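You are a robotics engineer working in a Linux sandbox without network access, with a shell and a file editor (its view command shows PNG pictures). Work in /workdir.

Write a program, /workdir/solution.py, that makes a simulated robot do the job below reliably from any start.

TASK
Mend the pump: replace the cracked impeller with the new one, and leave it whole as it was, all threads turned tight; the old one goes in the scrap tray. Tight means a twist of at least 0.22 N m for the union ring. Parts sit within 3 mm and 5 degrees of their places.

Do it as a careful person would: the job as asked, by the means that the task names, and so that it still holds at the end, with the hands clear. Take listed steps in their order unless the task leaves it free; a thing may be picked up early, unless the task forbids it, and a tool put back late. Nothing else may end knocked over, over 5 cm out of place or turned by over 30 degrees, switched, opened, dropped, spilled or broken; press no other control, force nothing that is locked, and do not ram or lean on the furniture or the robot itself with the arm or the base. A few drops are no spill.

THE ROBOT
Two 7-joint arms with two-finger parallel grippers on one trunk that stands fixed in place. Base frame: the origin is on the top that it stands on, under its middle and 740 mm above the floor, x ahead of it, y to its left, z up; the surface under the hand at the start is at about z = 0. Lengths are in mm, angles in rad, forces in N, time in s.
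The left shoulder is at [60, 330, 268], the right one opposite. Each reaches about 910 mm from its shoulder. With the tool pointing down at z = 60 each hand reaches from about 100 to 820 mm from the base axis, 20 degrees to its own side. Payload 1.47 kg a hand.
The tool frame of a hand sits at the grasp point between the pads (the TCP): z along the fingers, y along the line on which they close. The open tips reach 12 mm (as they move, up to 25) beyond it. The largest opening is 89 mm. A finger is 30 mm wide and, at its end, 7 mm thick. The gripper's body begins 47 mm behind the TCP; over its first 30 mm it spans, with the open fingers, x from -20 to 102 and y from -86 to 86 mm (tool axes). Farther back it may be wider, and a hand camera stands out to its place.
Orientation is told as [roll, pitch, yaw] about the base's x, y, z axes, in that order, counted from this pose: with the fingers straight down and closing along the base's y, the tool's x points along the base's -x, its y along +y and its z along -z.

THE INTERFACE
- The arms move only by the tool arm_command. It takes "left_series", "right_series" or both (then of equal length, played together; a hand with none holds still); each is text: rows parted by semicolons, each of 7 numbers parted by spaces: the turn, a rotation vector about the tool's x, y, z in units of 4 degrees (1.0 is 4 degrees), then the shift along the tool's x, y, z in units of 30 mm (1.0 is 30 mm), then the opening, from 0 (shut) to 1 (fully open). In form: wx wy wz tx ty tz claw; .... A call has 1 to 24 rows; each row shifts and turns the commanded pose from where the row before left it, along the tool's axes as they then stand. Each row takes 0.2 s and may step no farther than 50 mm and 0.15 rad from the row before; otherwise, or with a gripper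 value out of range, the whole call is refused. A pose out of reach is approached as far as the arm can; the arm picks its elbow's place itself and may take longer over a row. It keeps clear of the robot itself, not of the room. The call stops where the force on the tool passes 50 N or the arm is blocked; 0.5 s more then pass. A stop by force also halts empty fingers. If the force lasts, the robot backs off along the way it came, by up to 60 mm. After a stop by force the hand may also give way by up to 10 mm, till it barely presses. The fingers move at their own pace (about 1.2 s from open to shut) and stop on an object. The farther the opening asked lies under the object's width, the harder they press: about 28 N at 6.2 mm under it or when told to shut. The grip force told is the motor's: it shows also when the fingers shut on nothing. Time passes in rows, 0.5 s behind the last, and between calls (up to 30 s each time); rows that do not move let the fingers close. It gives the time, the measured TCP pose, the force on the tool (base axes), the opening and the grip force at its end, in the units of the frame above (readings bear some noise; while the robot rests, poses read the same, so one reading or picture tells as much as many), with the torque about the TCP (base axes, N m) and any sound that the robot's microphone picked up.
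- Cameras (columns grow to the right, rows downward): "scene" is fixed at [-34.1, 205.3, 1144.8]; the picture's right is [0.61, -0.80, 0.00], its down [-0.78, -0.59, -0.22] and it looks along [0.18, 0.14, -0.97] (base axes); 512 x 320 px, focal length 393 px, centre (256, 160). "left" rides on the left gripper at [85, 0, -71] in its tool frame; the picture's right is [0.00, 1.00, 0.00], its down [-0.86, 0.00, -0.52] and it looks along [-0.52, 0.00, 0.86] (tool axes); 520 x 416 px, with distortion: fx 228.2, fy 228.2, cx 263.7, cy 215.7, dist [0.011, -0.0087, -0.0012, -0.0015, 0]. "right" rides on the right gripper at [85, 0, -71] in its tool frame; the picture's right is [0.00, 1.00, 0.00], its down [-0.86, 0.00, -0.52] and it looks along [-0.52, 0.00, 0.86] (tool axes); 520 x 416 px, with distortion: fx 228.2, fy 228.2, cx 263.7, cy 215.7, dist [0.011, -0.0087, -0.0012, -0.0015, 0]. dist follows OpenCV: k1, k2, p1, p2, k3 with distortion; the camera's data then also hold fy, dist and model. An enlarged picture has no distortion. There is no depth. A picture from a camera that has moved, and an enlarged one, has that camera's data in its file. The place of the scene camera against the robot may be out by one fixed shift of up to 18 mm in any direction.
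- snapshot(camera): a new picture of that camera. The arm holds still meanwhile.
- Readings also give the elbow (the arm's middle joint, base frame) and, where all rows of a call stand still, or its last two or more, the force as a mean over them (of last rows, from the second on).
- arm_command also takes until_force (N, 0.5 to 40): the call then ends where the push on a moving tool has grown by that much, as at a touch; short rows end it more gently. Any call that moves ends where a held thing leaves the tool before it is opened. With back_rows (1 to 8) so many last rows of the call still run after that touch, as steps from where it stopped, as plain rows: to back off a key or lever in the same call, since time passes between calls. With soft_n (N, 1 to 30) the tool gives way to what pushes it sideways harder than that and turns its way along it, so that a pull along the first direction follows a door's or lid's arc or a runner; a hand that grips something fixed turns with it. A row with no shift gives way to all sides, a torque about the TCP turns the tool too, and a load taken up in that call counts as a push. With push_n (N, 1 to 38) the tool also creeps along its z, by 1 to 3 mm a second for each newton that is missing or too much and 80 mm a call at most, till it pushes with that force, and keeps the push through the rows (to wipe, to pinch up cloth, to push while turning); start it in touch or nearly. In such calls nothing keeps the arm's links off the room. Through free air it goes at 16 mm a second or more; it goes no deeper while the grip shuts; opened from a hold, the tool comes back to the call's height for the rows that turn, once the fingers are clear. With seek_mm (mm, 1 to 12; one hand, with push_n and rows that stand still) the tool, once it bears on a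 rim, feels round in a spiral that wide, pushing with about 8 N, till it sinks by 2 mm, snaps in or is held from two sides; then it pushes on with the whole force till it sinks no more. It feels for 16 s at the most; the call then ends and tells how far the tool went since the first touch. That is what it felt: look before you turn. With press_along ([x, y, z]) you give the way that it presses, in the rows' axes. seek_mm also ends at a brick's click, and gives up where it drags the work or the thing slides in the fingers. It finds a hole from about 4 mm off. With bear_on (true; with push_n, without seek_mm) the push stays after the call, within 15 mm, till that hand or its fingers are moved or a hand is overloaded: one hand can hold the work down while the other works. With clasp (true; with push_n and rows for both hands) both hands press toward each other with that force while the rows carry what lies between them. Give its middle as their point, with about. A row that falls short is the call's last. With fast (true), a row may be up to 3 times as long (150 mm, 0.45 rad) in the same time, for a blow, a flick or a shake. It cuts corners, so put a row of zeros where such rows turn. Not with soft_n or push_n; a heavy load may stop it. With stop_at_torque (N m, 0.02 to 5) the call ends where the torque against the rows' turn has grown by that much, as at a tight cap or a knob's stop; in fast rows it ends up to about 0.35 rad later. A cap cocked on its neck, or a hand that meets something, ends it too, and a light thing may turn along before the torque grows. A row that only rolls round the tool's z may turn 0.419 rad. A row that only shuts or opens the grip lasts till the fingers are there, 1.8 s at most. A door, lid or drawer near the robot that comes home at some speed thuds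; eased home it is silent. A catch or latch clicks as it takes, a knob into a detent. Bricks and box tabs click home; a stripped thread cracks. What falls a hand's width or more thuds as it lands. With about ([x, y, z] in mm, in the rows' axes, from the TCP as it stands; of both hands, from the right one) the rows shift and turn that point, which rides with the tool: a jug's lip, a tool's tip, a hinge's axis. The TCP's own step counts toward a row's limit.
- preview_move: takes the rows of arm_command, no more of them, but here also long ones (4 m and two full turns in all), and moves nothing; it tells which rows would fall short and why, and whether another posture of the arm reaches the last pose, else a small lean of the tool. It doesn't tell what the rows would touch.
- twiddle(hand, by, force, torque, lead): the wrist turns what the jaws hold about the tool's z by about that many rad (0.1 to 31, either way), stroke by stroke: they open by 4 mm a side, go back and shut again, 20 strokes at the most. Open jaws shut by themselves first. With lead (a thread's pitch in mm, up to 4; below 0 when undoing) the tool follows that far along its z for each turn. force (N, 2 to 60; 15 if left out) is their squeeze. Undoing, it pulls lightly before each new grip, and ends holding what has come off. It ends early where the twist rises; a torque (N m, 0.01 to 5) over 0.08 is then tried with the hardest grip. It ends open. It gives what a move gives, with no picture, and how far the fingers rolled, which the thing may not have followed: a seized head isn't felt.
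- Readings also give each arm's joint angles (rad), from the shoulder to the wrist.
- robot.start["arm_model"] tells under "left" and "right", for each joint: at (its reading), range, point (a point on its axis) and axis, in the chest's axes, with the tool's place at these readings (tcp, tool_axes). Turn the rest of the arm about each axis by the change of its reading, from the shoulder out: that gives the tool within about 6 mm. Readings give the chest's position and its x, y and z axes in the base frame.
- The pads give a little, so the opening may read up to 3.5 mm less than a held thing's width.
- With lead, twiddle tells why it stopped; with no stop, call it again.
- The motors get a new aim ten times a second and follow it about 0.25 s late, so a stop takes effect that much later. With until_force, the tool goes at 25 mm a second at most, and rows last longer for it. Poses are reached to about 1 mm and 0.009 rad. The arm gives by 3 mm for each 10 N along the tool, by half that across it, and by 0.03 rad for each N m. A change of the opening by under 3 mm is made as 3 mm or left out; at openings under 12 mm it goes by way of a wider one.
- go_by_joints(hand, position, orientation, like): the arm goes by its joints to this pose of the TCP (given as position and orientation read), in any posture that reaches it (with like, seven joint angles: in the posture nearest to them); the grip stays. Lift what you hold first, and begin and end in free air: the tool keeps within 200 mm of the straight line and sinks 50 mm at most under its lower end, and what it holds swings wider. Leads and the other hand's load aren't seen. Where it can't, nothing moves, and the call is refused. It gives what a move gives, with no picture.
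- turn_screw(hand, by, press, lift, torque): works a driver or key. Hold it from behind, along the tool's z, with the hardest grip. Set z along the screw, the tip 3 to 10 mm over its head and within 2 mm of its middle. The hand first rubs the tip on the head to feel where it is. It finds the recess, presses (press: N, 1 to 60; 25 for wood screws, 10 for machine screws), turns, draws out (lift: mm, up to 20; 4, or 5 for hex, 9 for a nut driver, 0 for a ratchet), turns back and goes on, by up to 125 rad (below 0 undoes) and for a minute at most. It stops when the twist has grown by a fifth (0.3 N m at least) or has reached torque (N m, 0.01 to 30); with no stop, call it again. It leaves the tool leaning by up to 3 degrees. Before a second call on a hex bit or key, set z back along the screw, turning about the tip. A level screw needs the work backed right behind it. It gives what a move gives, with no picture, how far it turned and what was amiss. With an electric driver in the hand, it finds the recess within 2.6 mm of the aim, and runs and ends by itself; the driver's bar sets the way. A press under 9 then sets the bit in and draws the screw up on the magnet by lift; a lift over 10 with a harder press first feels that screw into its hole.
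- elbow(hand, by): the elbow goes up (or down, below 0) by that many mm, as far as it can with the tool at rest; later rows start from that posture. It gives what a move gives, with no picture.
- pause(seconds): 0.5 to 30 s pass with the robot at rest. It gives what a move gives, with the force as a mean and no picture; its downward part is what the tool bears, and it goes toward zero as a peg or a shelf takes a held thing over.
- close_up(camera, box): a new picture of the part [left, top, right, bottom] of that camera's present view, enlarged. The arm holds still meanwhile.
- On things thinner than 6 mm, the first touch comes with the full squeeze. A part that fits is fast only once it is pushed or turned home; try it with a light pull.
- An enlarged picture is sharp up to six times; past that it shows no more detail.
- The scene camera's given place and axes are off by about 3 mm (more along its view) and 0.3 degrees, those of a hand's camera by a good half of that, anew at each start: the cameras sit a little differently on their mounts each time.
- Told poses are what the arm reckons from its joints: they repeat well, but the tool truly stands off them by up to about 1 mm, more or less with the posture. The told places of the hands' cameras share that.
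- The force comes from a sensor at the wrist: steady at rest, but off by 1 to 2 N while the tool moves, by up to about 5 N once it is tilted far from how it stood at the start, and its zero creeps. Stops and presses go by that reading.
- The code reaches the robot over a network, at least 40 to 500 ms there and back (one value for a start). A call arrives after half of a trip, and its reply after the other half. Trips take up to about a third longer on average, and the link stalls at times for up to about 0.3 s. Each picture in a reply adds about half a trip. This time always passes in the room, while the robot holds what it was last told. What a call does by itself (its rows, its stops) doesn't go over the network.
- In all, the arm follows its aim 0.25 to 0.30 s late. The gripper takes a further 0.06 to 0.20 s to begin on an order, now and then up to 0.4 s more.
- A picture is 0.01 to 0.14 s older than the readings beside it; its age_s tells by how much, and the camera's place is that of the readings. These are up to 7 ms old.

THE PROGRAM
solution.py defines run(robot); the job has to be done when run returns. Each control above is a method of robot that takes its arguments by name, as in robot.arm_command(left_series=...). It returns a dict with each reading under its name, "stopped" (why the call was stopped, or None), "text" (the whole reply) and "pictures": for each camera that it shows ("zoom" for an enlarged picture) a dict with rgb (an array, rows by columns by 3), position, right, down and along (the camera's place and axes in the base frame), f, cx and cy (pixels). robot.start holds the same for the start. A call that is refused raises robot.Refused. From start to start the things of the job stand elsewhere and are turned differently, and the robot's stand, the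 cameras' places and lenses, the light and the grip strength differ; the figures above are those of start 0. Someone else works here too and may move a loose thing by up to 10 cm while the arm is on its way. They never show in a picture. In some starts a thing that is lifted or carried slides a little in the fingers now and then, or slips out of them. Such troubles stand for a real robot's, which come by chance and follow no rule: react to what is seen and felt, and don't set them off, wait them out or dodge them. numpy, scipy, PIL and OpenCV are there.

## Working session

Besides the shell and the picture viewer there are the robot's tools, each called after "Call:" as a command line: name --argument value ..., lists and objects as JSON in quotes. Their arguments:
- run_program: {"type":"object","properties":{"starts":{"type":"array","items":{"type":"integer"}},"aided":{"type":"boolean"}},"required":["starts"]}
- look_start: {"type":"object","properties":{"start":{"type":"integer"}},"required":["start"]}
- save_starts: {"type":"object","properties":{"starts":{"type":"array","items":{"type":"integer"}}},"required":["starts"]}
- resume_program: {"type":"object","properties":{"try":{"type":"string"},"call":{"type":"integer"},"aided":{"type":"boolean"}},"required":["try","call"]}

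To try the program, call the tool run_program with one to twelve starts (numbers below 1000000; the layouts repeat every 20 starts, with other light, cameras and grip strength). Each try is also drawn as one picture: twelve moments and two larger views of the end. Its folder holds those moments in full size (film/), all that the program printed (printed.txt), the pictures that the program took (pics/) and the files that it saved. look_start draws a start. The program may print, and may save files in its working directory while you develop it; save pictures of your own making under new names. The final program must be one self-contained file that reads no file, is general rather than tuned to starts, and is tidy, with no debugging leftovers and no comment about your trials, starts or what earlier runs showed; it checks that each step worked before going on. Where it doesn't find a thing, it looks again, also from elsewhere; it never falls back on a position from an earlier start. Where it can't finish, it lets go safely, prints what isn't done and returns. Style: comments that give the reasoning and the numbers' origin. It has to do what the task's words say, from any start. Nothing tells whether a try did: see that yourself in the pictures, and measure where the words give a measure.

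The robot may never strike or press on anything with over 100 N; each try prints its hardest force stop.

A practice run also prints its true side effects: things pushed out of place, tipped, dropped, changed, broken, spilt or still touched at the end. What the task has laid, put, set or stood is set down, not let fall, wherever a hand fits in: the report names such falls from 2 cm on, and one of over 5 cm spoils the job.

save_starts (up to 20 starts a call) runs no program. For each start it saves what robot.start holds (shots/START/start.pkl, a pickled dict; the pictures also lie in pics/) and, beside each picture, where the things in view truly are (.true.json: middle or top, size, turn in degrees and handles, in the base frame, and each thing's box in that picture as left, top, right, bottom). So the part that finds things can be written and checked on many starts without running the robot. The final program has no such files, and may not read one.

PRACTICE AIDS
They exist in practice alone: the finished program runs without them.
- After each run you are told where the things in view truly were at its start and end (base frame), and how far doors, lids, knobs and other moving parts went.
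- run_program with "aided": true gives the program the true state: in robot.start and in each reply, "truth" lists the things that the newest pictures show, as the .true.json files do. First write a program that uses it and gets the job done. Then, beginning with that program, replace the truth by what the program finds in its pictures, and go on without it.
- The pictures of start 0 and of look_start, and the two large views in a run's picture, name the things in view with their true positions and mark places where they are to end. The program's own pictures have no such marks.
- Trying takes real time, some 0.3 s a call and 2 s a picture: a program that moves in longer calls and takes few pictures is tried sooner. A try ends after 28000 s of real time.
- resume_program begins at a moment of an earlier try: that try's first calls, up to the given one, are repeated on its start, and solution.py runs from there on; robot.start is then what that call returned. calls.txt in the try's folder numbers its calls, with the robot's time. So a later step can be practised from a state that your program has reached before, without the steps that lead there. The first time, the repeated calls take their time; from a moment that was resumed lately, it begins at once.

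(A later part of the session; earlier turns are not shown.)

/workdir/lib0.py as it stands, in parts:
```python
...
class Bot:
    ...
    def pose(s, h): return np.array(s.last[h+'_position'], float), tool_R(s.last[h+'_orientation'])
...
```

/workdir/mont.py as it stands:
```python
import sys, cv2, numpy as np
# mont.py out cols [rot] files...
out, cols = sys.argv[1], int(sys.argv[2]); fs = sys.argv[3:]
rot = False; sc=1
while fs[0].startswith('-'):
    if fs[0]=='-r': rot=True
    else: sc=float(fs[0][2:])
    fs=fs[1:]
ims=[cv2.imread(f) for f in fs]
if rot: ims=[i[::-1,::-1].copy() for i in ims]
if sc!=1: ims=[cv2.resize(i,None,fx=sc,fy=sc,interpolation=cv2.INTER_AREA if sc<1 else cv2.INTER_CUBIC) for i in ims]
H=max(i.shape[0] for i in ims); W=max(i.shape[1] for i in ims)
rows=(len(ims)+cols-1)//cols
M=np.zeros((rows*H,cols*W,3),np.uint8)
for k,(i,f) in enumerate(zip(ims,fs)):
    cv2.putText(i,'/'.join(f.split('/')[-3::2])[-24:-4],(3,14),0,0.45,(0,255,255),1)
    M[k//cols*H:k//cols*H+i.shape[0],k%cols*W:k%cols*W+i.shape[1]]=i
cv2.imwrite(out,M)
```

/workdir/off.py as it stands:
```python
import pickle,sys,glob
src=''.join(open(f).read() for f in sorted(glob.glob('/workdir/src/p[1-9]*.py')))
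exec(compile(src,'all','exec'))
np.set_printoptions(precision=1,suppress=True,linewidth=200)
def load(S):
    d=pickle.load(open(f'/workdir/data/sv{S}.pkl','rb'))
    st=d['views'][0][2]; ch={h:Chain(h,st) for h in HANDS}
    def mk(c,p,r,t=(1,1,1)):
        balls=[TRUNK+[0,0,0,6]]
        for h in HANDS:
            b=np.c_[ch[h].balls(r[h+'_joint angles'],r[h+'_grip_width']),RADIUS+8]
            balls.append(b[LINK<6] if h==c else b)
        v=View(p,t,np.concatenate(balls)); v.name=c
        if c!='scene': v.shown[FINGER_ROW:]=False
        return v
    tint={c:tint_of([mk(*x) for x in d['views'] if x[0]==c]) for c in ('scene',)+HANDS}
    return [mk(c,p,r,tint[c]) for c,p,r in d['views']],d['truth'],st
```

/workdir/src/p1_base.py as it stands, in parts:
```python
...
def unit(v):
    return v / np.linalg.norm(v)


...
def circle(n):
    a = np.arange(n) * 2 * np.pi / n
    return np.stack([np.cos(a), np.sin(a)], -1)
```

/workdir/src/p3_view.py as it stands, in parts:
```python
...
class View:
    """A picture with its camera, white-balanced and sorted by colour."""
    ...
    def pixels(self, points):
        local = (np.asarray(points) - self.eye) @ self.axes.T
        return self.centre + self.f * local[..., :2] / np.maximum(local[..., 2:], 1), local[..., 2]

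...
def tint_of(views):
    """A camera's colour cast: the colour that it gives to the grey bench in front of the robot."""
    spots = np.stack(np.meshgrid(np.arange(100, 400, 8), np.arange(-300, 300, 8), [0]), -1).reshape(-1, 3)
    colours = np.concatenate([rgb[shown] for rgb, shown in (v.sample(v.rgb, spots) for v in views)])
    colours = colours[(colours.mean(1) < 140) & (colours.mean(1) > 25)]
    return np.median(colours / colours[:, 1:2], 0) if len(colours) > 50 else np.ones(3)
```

View /workdir/pics/m.png

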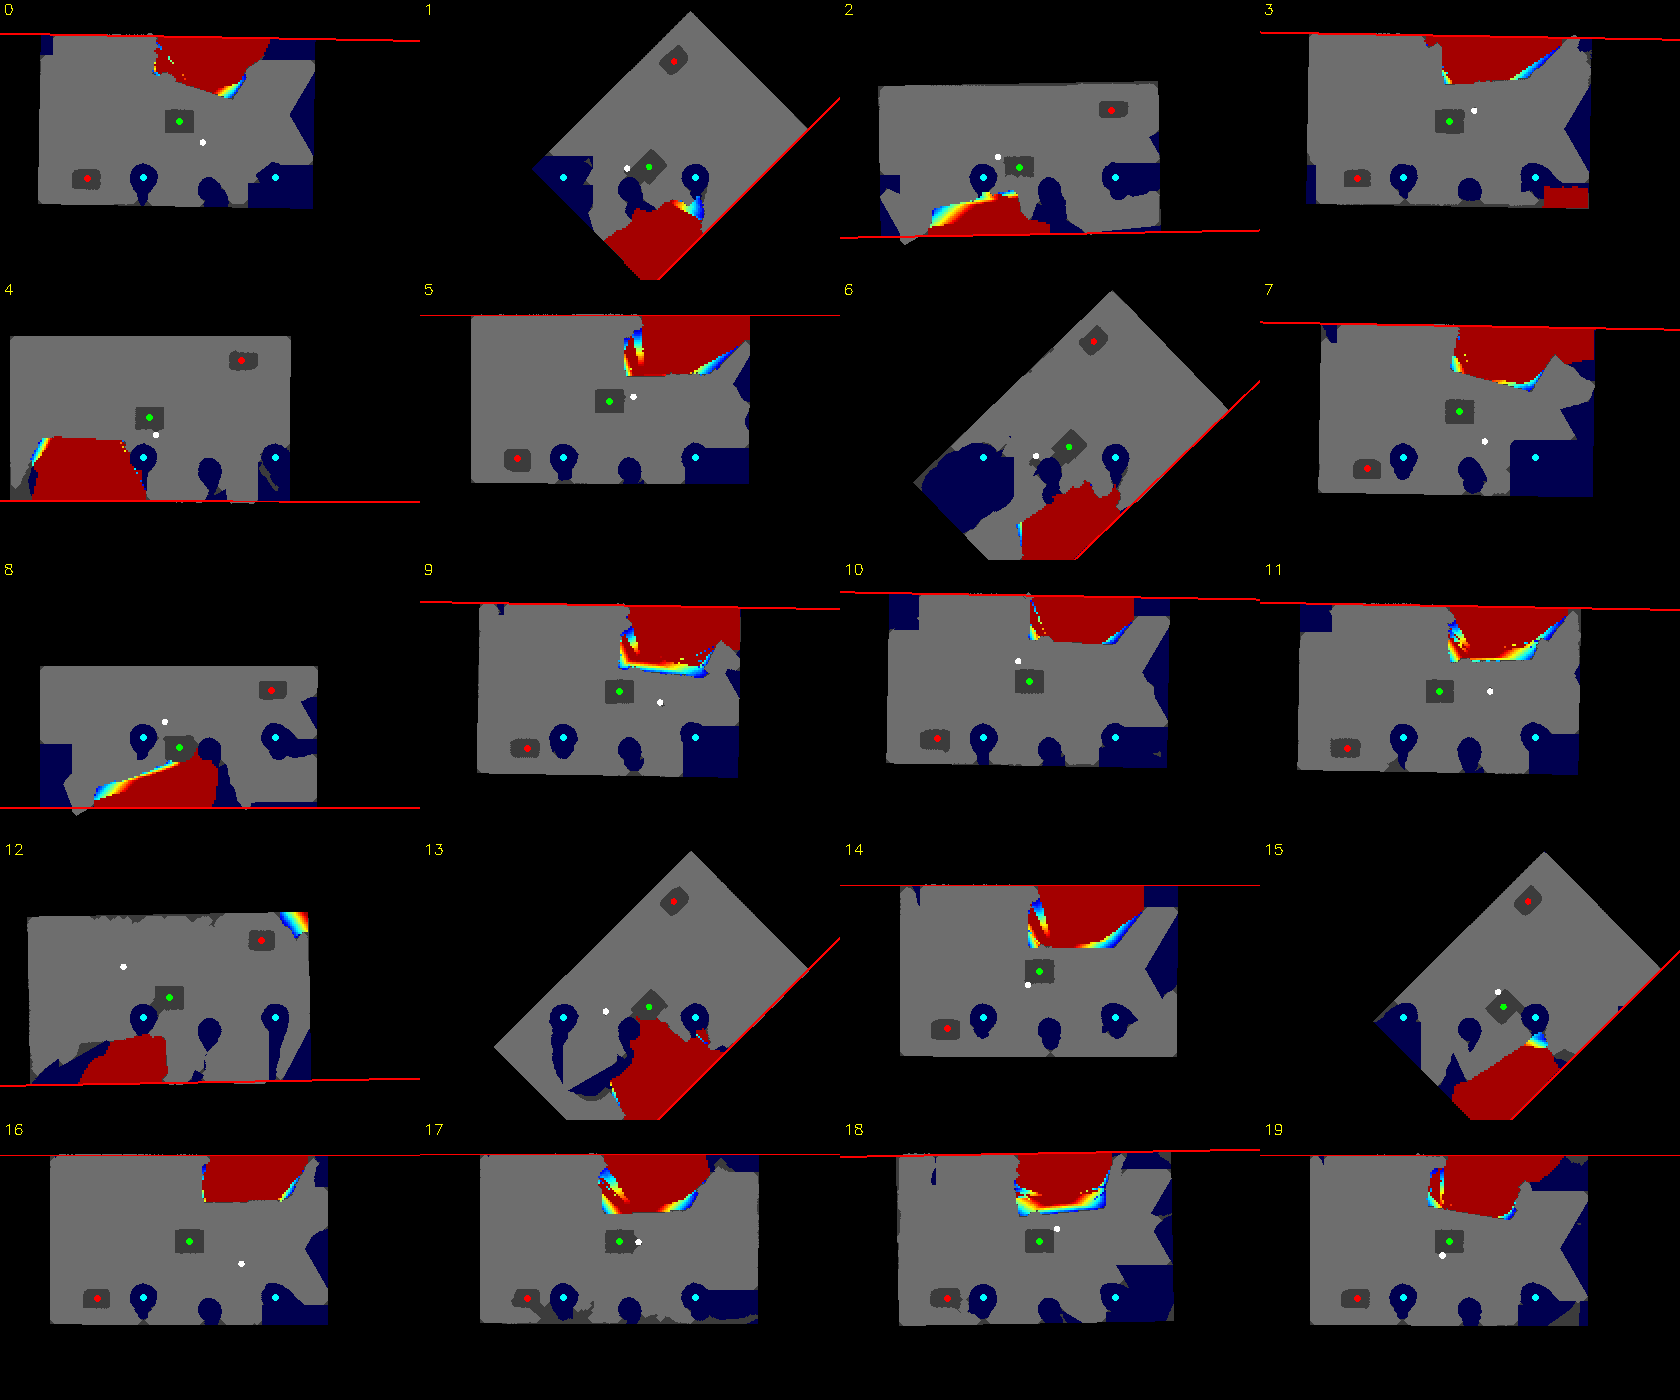

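```bash
cd /workdir && python mont.py pics/m.png 4 -r -s0.8 runs/003_start0/top_pump.png runs/003_start0/ring_open.png runs/004_start0/a0.png runs/004_start0/a1.png runs/004_start0/a3.png runs/004_start0/a5.png runs/004_start0/a6.png runs/005_start0/a2.png runs/005_start0/a3.png runs/005_start0/a5.png runs/005_start0/a6.png runs/005_start0/a8.png; python - <<'E'
import pickle,numpy as np
for f in 'runs/003_start0/top_pump runs/003_start0/ring_open runs/004_start0/a0 runs/004_start0/a1 runs/004_start0/a3 runs/004_start0/a5 runs/004_start0/a6 runs/005_start0/a2 runs/005_start0/a3 runs/005_start0/a5 runs/005_start0/a6 runs/005_start0/a8'.split():
    p=pickle.load(open(f+'.pkl','rb')); print(f,np.round(p['position'],1),np.round(p['along'],2),round(p['f']),round(p['cx']),round(p['cy']),p['rgb'].shape)
E
```

```text
runs/003_start0/top_pump [254.2 150.4 252. ] [ 0.51 -0.   -0.86] 653 273 206 (417, 520, 3)
runs/003_start0/ring_open [254.2 149.3 197.4] [ 0.52 -0.   -0.85] 228 264 216 (416, 520, 3)
runs/004_start0/a0 [425.7 149.9 272.1] [-0.52  0.   -0.86] 228 264 216 (416, 520, 3)
runs/004_start0/a1 [339.9 236.9 270.9] [-0.   -0.52 -0.86] 802 272 256 (417, 520, 3)
runs/004_start0/a3 [339.2 236.4 227.3] [ 0.   -0.52 -0.86] 228 264 216 (416, 520, 3)
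runs/004_start0/a5 [420.2 415.8 270.6] [ 0.   -0.52 -0.85] 1199 282 508 (417, 520, 3)
runs/004_start0/a6 [340.7 206.1 231.6] [-0.01 -0.52 -0.85] 819 271 350 (417, 520, 3)
runs/005_start0/a2 [340.4 235.3 291.1] [-0.   -0.52 -0.86] 787 274 116 (417, 520, 3)
runs/005_start0/a3 [340.7 156.2 232.1] [-0.   -0.52 -0.86] 760 278 645 (417, 520, 3)
runs/005_start0/a5 [229.6 237.6 147.5] [-0.   -0.86 -0.51] 1360 249 272 (417, 520, 3)
runs/005_start0/a6 [235.2 118.4 191.6] [-0.01 -0.52 -0.86] 1211 274 345 (417, 520, 3)
runs/005_start0/a8 [234.7 119.2 130.1] [ 0.   -0.52 -0.86] 228 264 216 (416, 520, 3)
```

View /workdir/pics/m.png

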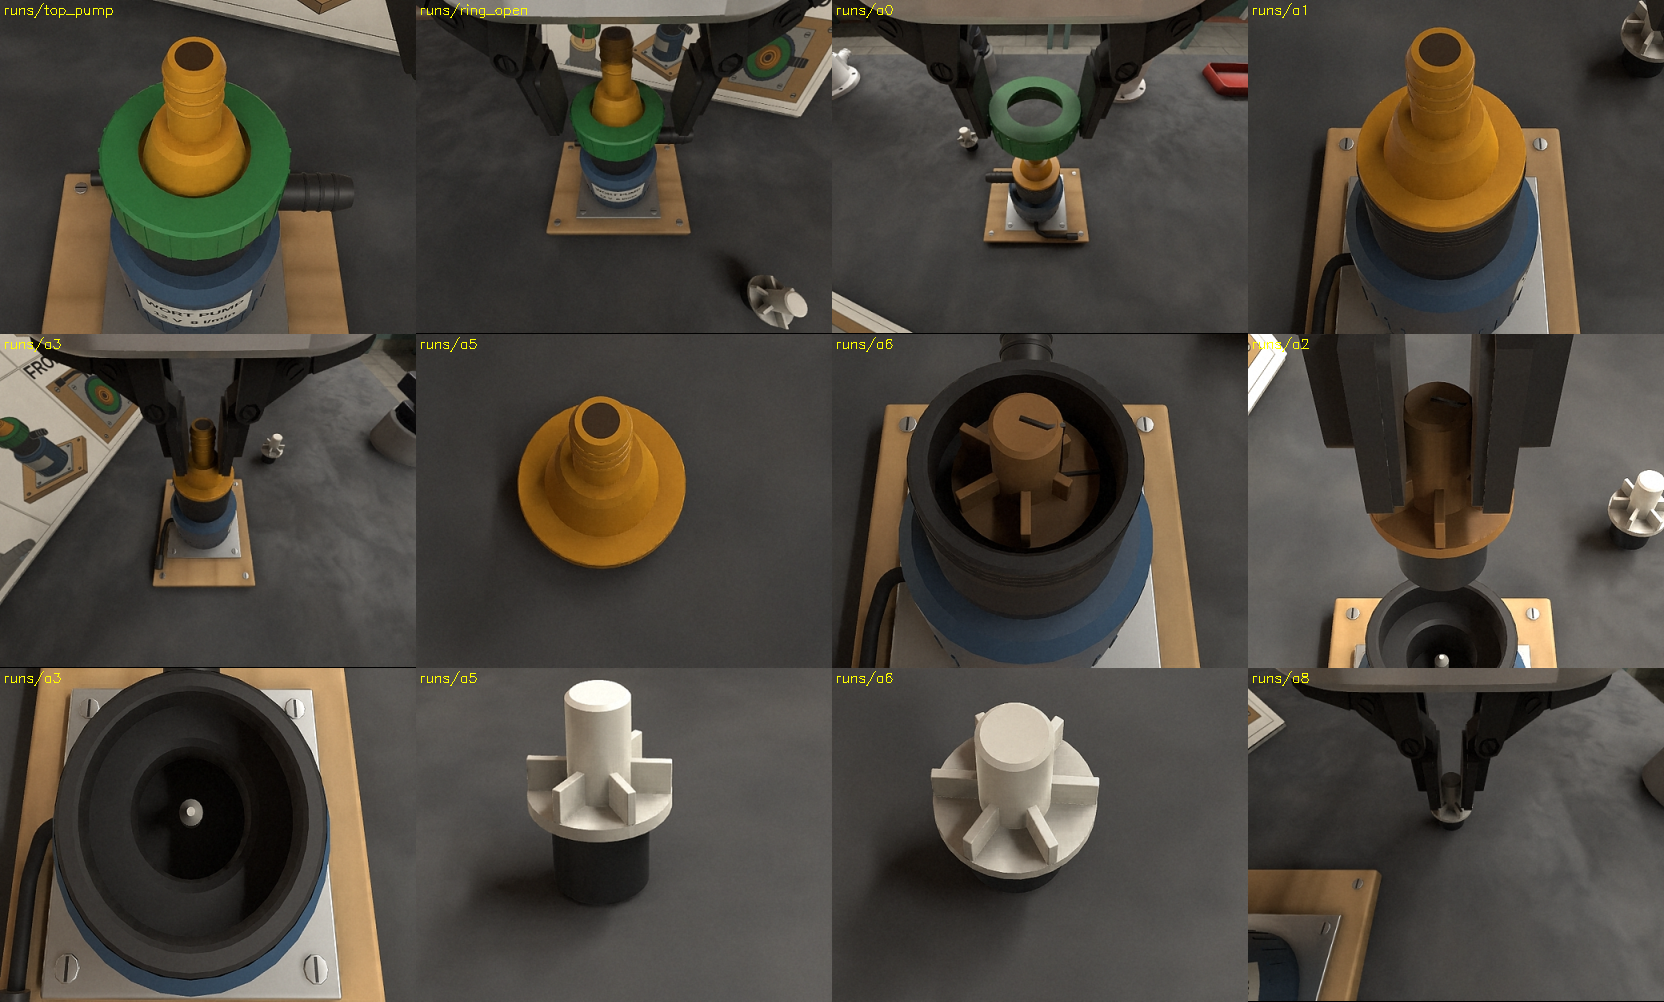

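```bash
cd /workdir && cat > src/p5_parts.py <<'E'


# ------------------------------------------------------------------ the parts

class Part:
    """A loose part. All are round: outline lists the coloured pieces as (radius, height) pairs,
    counted from the part's foot, as measured in close pictures."""

    def __init__(self, name, colour, outline, width, grip, seat, hole=0):
        self.name, self.colour, self.outline, self.hole = name, colour, outline, hole
        self.width = width      # where the fingers take it
        self.grip = grip        # the TCP's height over its foot when they do
        self.seat = seat        # its foot's height in the whole pump
        self.radius, self.height = np.concatenate(outline).max(0)
        self.place = None       # where it was last seen on the bench

    def likeness(self, view):
        """How far each pixel has the part's colour, from 0 to 1."""
        red, green, blue = cv2.split(cv2.GaussianBlur(view.rgb, (0, 0), 0.7))
        if self.colour == 'green':
            return np.clip(((green - np.maximum(red, blue)) / (view.light + 10) - 0.03) / 0.08, 0, 1)
        if self.colour == 'brass':
            return np.clip(((red - blue) / (view.light + 10) - 0.2) / 0.2, 0, 1) * (abs(view.hue - 32) < 18)
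        bench = np.median(view.light[view.shown & (view.sat < 0.15)])
        return np.clip((view.light / bench - 1.2) / 0.25, 0, 1) * (view.sat < 0.27)

    def silhouette(self, view, foot, axis=UP):
        across = unit(np.cross(axis, [0.6, 0.8, 0] if abs(axis[2]) > 0.5 else UP))
        rim = circle(40) @ [across, np.cross(axis, across)]
        mask = np.zeros(view.shown.shape, np.uint8)

        def fill(piece, value):
            uv = view.pixels(np.concatenate([foot + z * axis + r * rim for r, z in piece]))[0]
            cv2.fillConvexPoly(mask, cv2.convexHull(np.int32(uv.clip(-2000, 2000) * 16)), value, cv2.LINE_AA, 4)
        for piece in self.outline:
            fill(piece, 255)
        if self.hole:
            fill([(self.hole, self.height)], 0)
        return mask * np.float32(1 / 255)

    def fit(self, view, pose, guesses):
        """Fit the numbers of pose(numbers) -> (foot, axis) to a picture. Gives them and the overlap
        of model and picture there (1 is perfect)."""
        likeness = self.likeness(view) * view.shown
        gain = (2 * likeness - 1) * view.shown

        def loss(numbers):
            return -np.vdot(self.silhouette(view, *pose(numbers)), gain)
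        best = np.array(min(guesses, key=loss), float)
        for step in (4, 1):
            simplex = best + step * np.vstack([0 * best, np.eye(len(best))])
            best = optimize.minimize(loss, best, method='Nelder-Mead',
                                     options={'initial_simplex': simplex, 'xatol': 0.05, 'fatol': 50}).x
        mask = self.silhouette(view, *pose(best)) * view.shown
        reach = int(8 * view.f / np.linalg.norm(pose(best)[0] - view.eye)) + 1
        around = cv2.dilate(mask, np.ones((2 * reach + 1,) * 2))
        return best, np.minimum(mask, likeness).sum() / (np.maximum(mask, likeness * around).sum() + 1)


def new_parts():
    impeller = [[(16, 19.5), (16, 22)], [(7, 22), (7, 47), (6, 48)]]
    cover = [[(23.5, 4), (23.5, 7.5)], [(15.5, 8), (11, 24)], [(7.4, 24), (7.4, 50), (6, 54)]]
    # Shut fingertips reach 25 mm past the TCP (21 on the ring): grip keeps them 2 to 3 mm above the
    # bench, the cover's cone and the impeller's vanes.
    return (Part('union ring', 'green', [[(29, 0), (29, 17), (28, 18)]], 58, 24, 102, hole=16),
            Part('cover', 'brass', cover, 14.7, 53, 106),
            Part('cracked impeller', 'brass', impeller, 14, 59, 78),
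            Part('new impeller', 'white', impeller, 14, 59, 78))
E
cat > t_fit.py <<'E'
from off import *
import time
V,T,st=load(0)
d=pickle.load(open('data/sv0.pkl','rb'))
tint=tint_of([View(p) for c,p,r in d['views'] if c=='left']); print(tint*100)
ring,cover,old,new=new_parts(); ims=[]
for f,part,xy,z in [('003_start0/top_pump',ring,(340,150),102),('003_start0/ring_open',ring,(340,150),102),('004_start0/a0',ring,(340,150),177),('004_start0/a1',cover,(340,150),106),('004_start0/a5',cover,(421,330),0),('004_start0/a6',old,(340,150),78),('005_start0/a5',new,(235,33),0),('005_start0/a6',new,(235,33),0)]:
    v=View(pickle.load(open(f'runs/{f}.pkl','rb')),tint); t0=time.time()
    b,q=part.fit(v,lambda n:(at(n,z),UP),[np.add(xy,3)])
    print(f,b-xy,round(q,2),round(time.time()-t0,2))
    m=part.silhouette(v,at(b,z)); im=v.rgb[:416,:,::-1].clip(0,255).astype(np.uint8).copy()
    L=cv2.cvtColor((part.likeness(v)[:416]*255).astype(np.uint8),cv2.COLOR_GRAY2BGR)
    c=cv2.findContours(np.uint8(m>.5),cv2.RETR_LIST,cv2.CHAIN_APPROX_NONE)[0]
    cv2.drawContours(im,c,-1,(255,0,255),1); cv2.drawContours(L,c,-1,(255,0,255),1); ims+=[im[::-1,::-1],L[::-1,::-1]]
cv2.imwrite('pics/m.png',cv2.resize(np.vstack([np.hstack(ims[i:i+4]) for i in range(0,16,4)]),None,fx=.75,fy=.75,interpolation=cv2.INTER_AREA))
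E
python t_fit.py
```

```text
[103.3 100.   95.9]
003_start0/top_pump [0.4 0.9] 0.86 0.02
003_start0/ring_open [-0.6  1. ] 0.86 0.02
004_start0/a0 [ 0.9 -1.1] 0.75 0.02
004_start0/a1 [ 1.  -0.9] 0.84 0.02
004_start0/a5 [ 0.3 -1.5] 0.96 0.02
004_start0/a6 [ 0.6 -2. ] 0.81 0.02
005_start0/a5 [ 1.1 -3.4] 0.75 0.02
005_start0/a6 [ 0.9 -1.1] 0.78 0.02
```

View /workdir/pics/m.png

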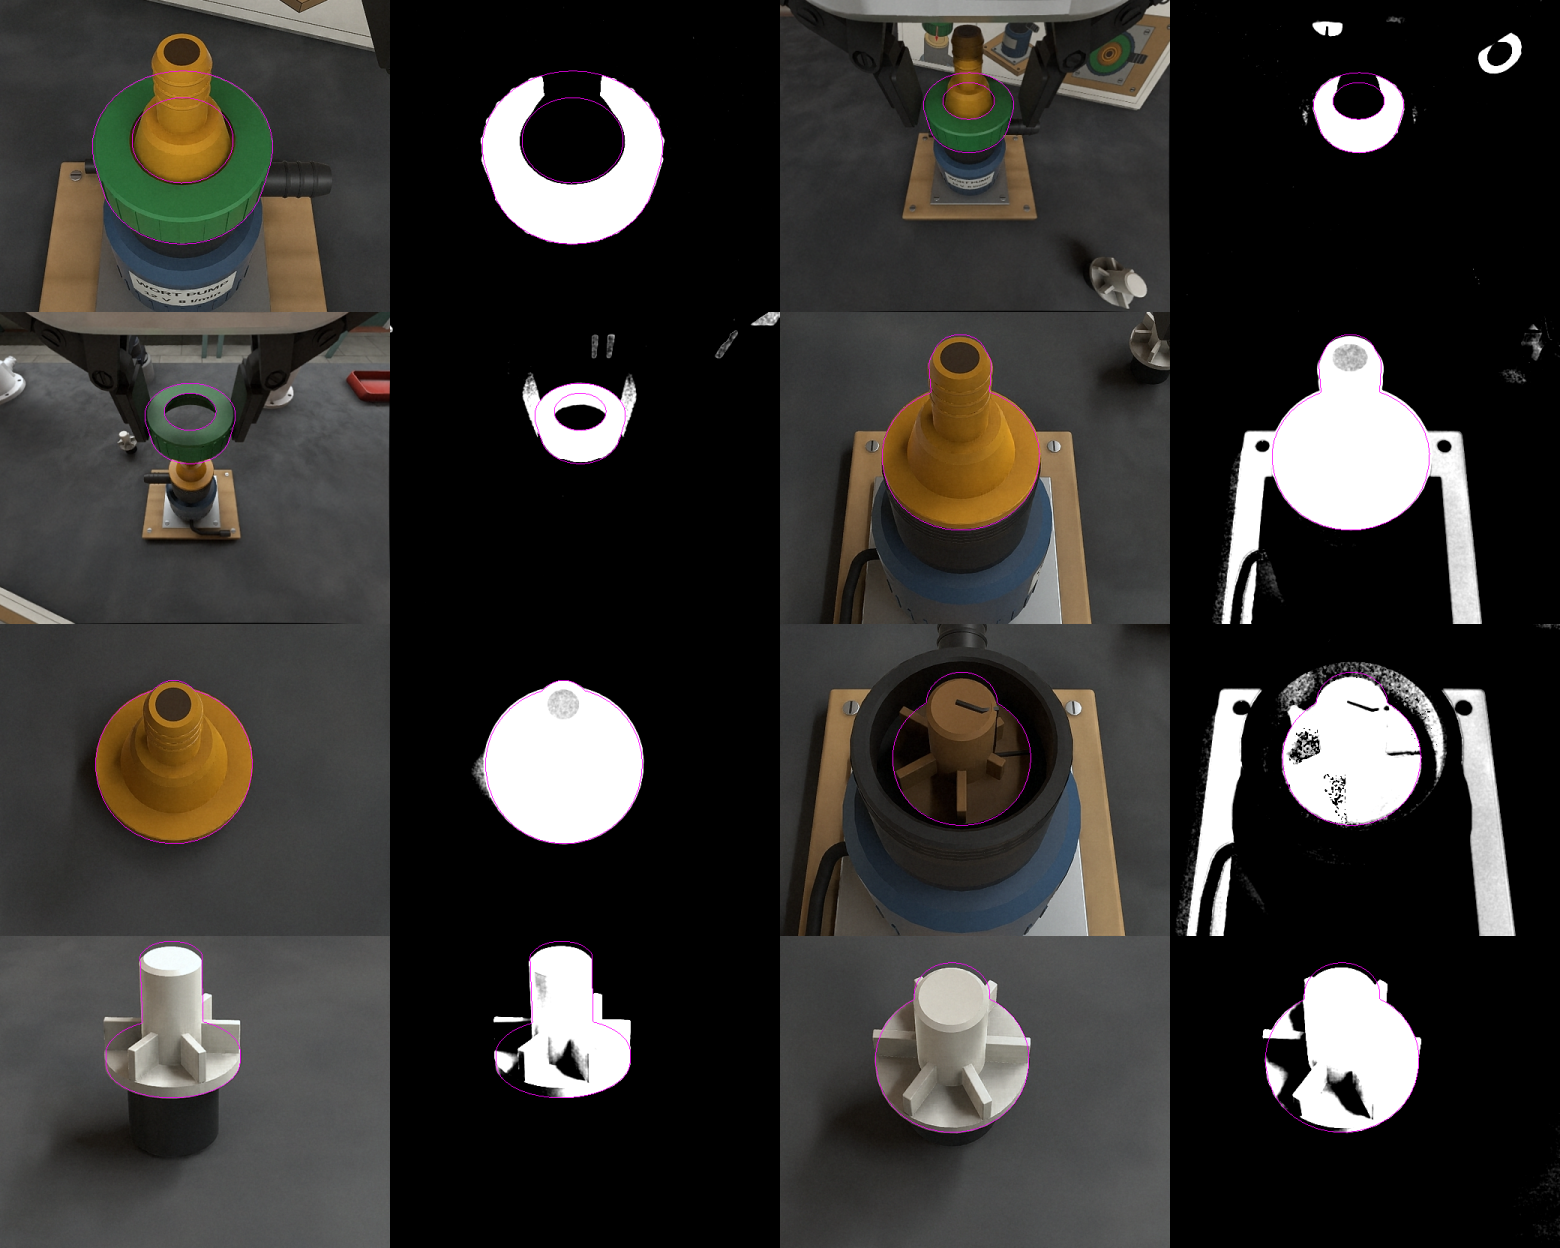

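```bash
cd /workdir && python - <<'E'
s=open('src/p5_parts.py').read()
s=s.replace('''        gain = (2 * likeness - 1) * view.shown

''','''        gain = 2 * likeness - 1
        if self.colour == 'white':
            # In shade, white is hardly lighter than the bench, so the outline's edges count most:
            # the sum of a field's divergence over the silhouette is its flux through the outline.
            rows, columns = np.gradient(np.log(cv2.GaussianBlur(view.light, (0, 0), 1.0) + 10))
            size = np.hypot(rows, columns) + 0.03
            gain = likeness - 0.3 - 25 * (np.gradient(rows / size, axis=0) + np.gradient(columns / size, axis=1))
        gain = np.float32(gain * view.shown)

''')
s=s.replace("(view.light / bench - 1.2) / 0.25","(view.light / bench - 1.1) / 0.25")
open('src/p5_parts.py','w').write(s)
E
cat > t_prof.py <<'E'
from off import *
d=pickle.load(open('data/sv0.pkl','rb'))
tint=tint_of([View(p) for c,p,r in d['views'] if c=='left'])
ring,cover,old,new=new_parts()
def flux(v):
    rows, columns = np.gradient(np.log(cv2.GaussianBlur(v.light, (0, 0), 1.0) + 10)); size = np.hypot(rows, columns) + 0.03
    return -(np.gradient(rows / size, axis=0) + np.gradient(columns / size, axis=1))
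for f in ('a5','a6'):
    v=View(pickle.load(open(f'runs/005_start0/{f}.pkl','rb')),tint); g=flux(v)
    def L(n):
        new.outline=[[(n[2],n[3]),(n[2],n[3]+2.5)],[(n[4],22),(n[4],47),(n[4]-1,48)]]
        return -np.vdot(new.silhouette(v,at(n,0)),g)
    r=optimize.differential_evolution(L,[(232,238),(29,36),(15,17),(17,24),(6.5,7.5)],seed=1,tol=1e-3,maxiter=60); print(f,np.round(r.x*10),r.fun)
for f,z,xy in (('a5',0,(421,330)),('a1',106,(340,150))):
    v=View(pickle.load(open(f'runs/004_start0/{f}.pkl','rb')),tint); g=2*cover.likeness(v)-1
    if f=='a1': g=2*np.clip((v.sat-0.6)/0.1,0,1)-1
    def L(n):
        cover.outline=[[(n[2],n[3]),(n[2],n[3]+3.5)],[(15.5, 8), (11, 24)],[(n[4],24),(n[4],50),(6,54)]]
        return -np.vdot(cover.silhouette(v,at(n,z)),g)
    r=optimize.differential_evolution(L,[(xy[0]-3,xy[0]+3),(xy[1]-3,xy[1]+3),(22,25),(2,7),(6.5,8)],seed=1,tol=1e-4,maxiter=60); print(f,np.round(r.x*10),r.fun)
E
python t_prof.py
```

```text
a5 [2362.  322.  160.  210.   70.] -405.046142578125
a6 [2360.  330.  159.  216.   70.] -511.9748840332031
a5 [4213. 3287.  237.   54.   76.] -34948.3671875
a1 [3408. 1500.  230.   67.   70.] -31507.814453125
```

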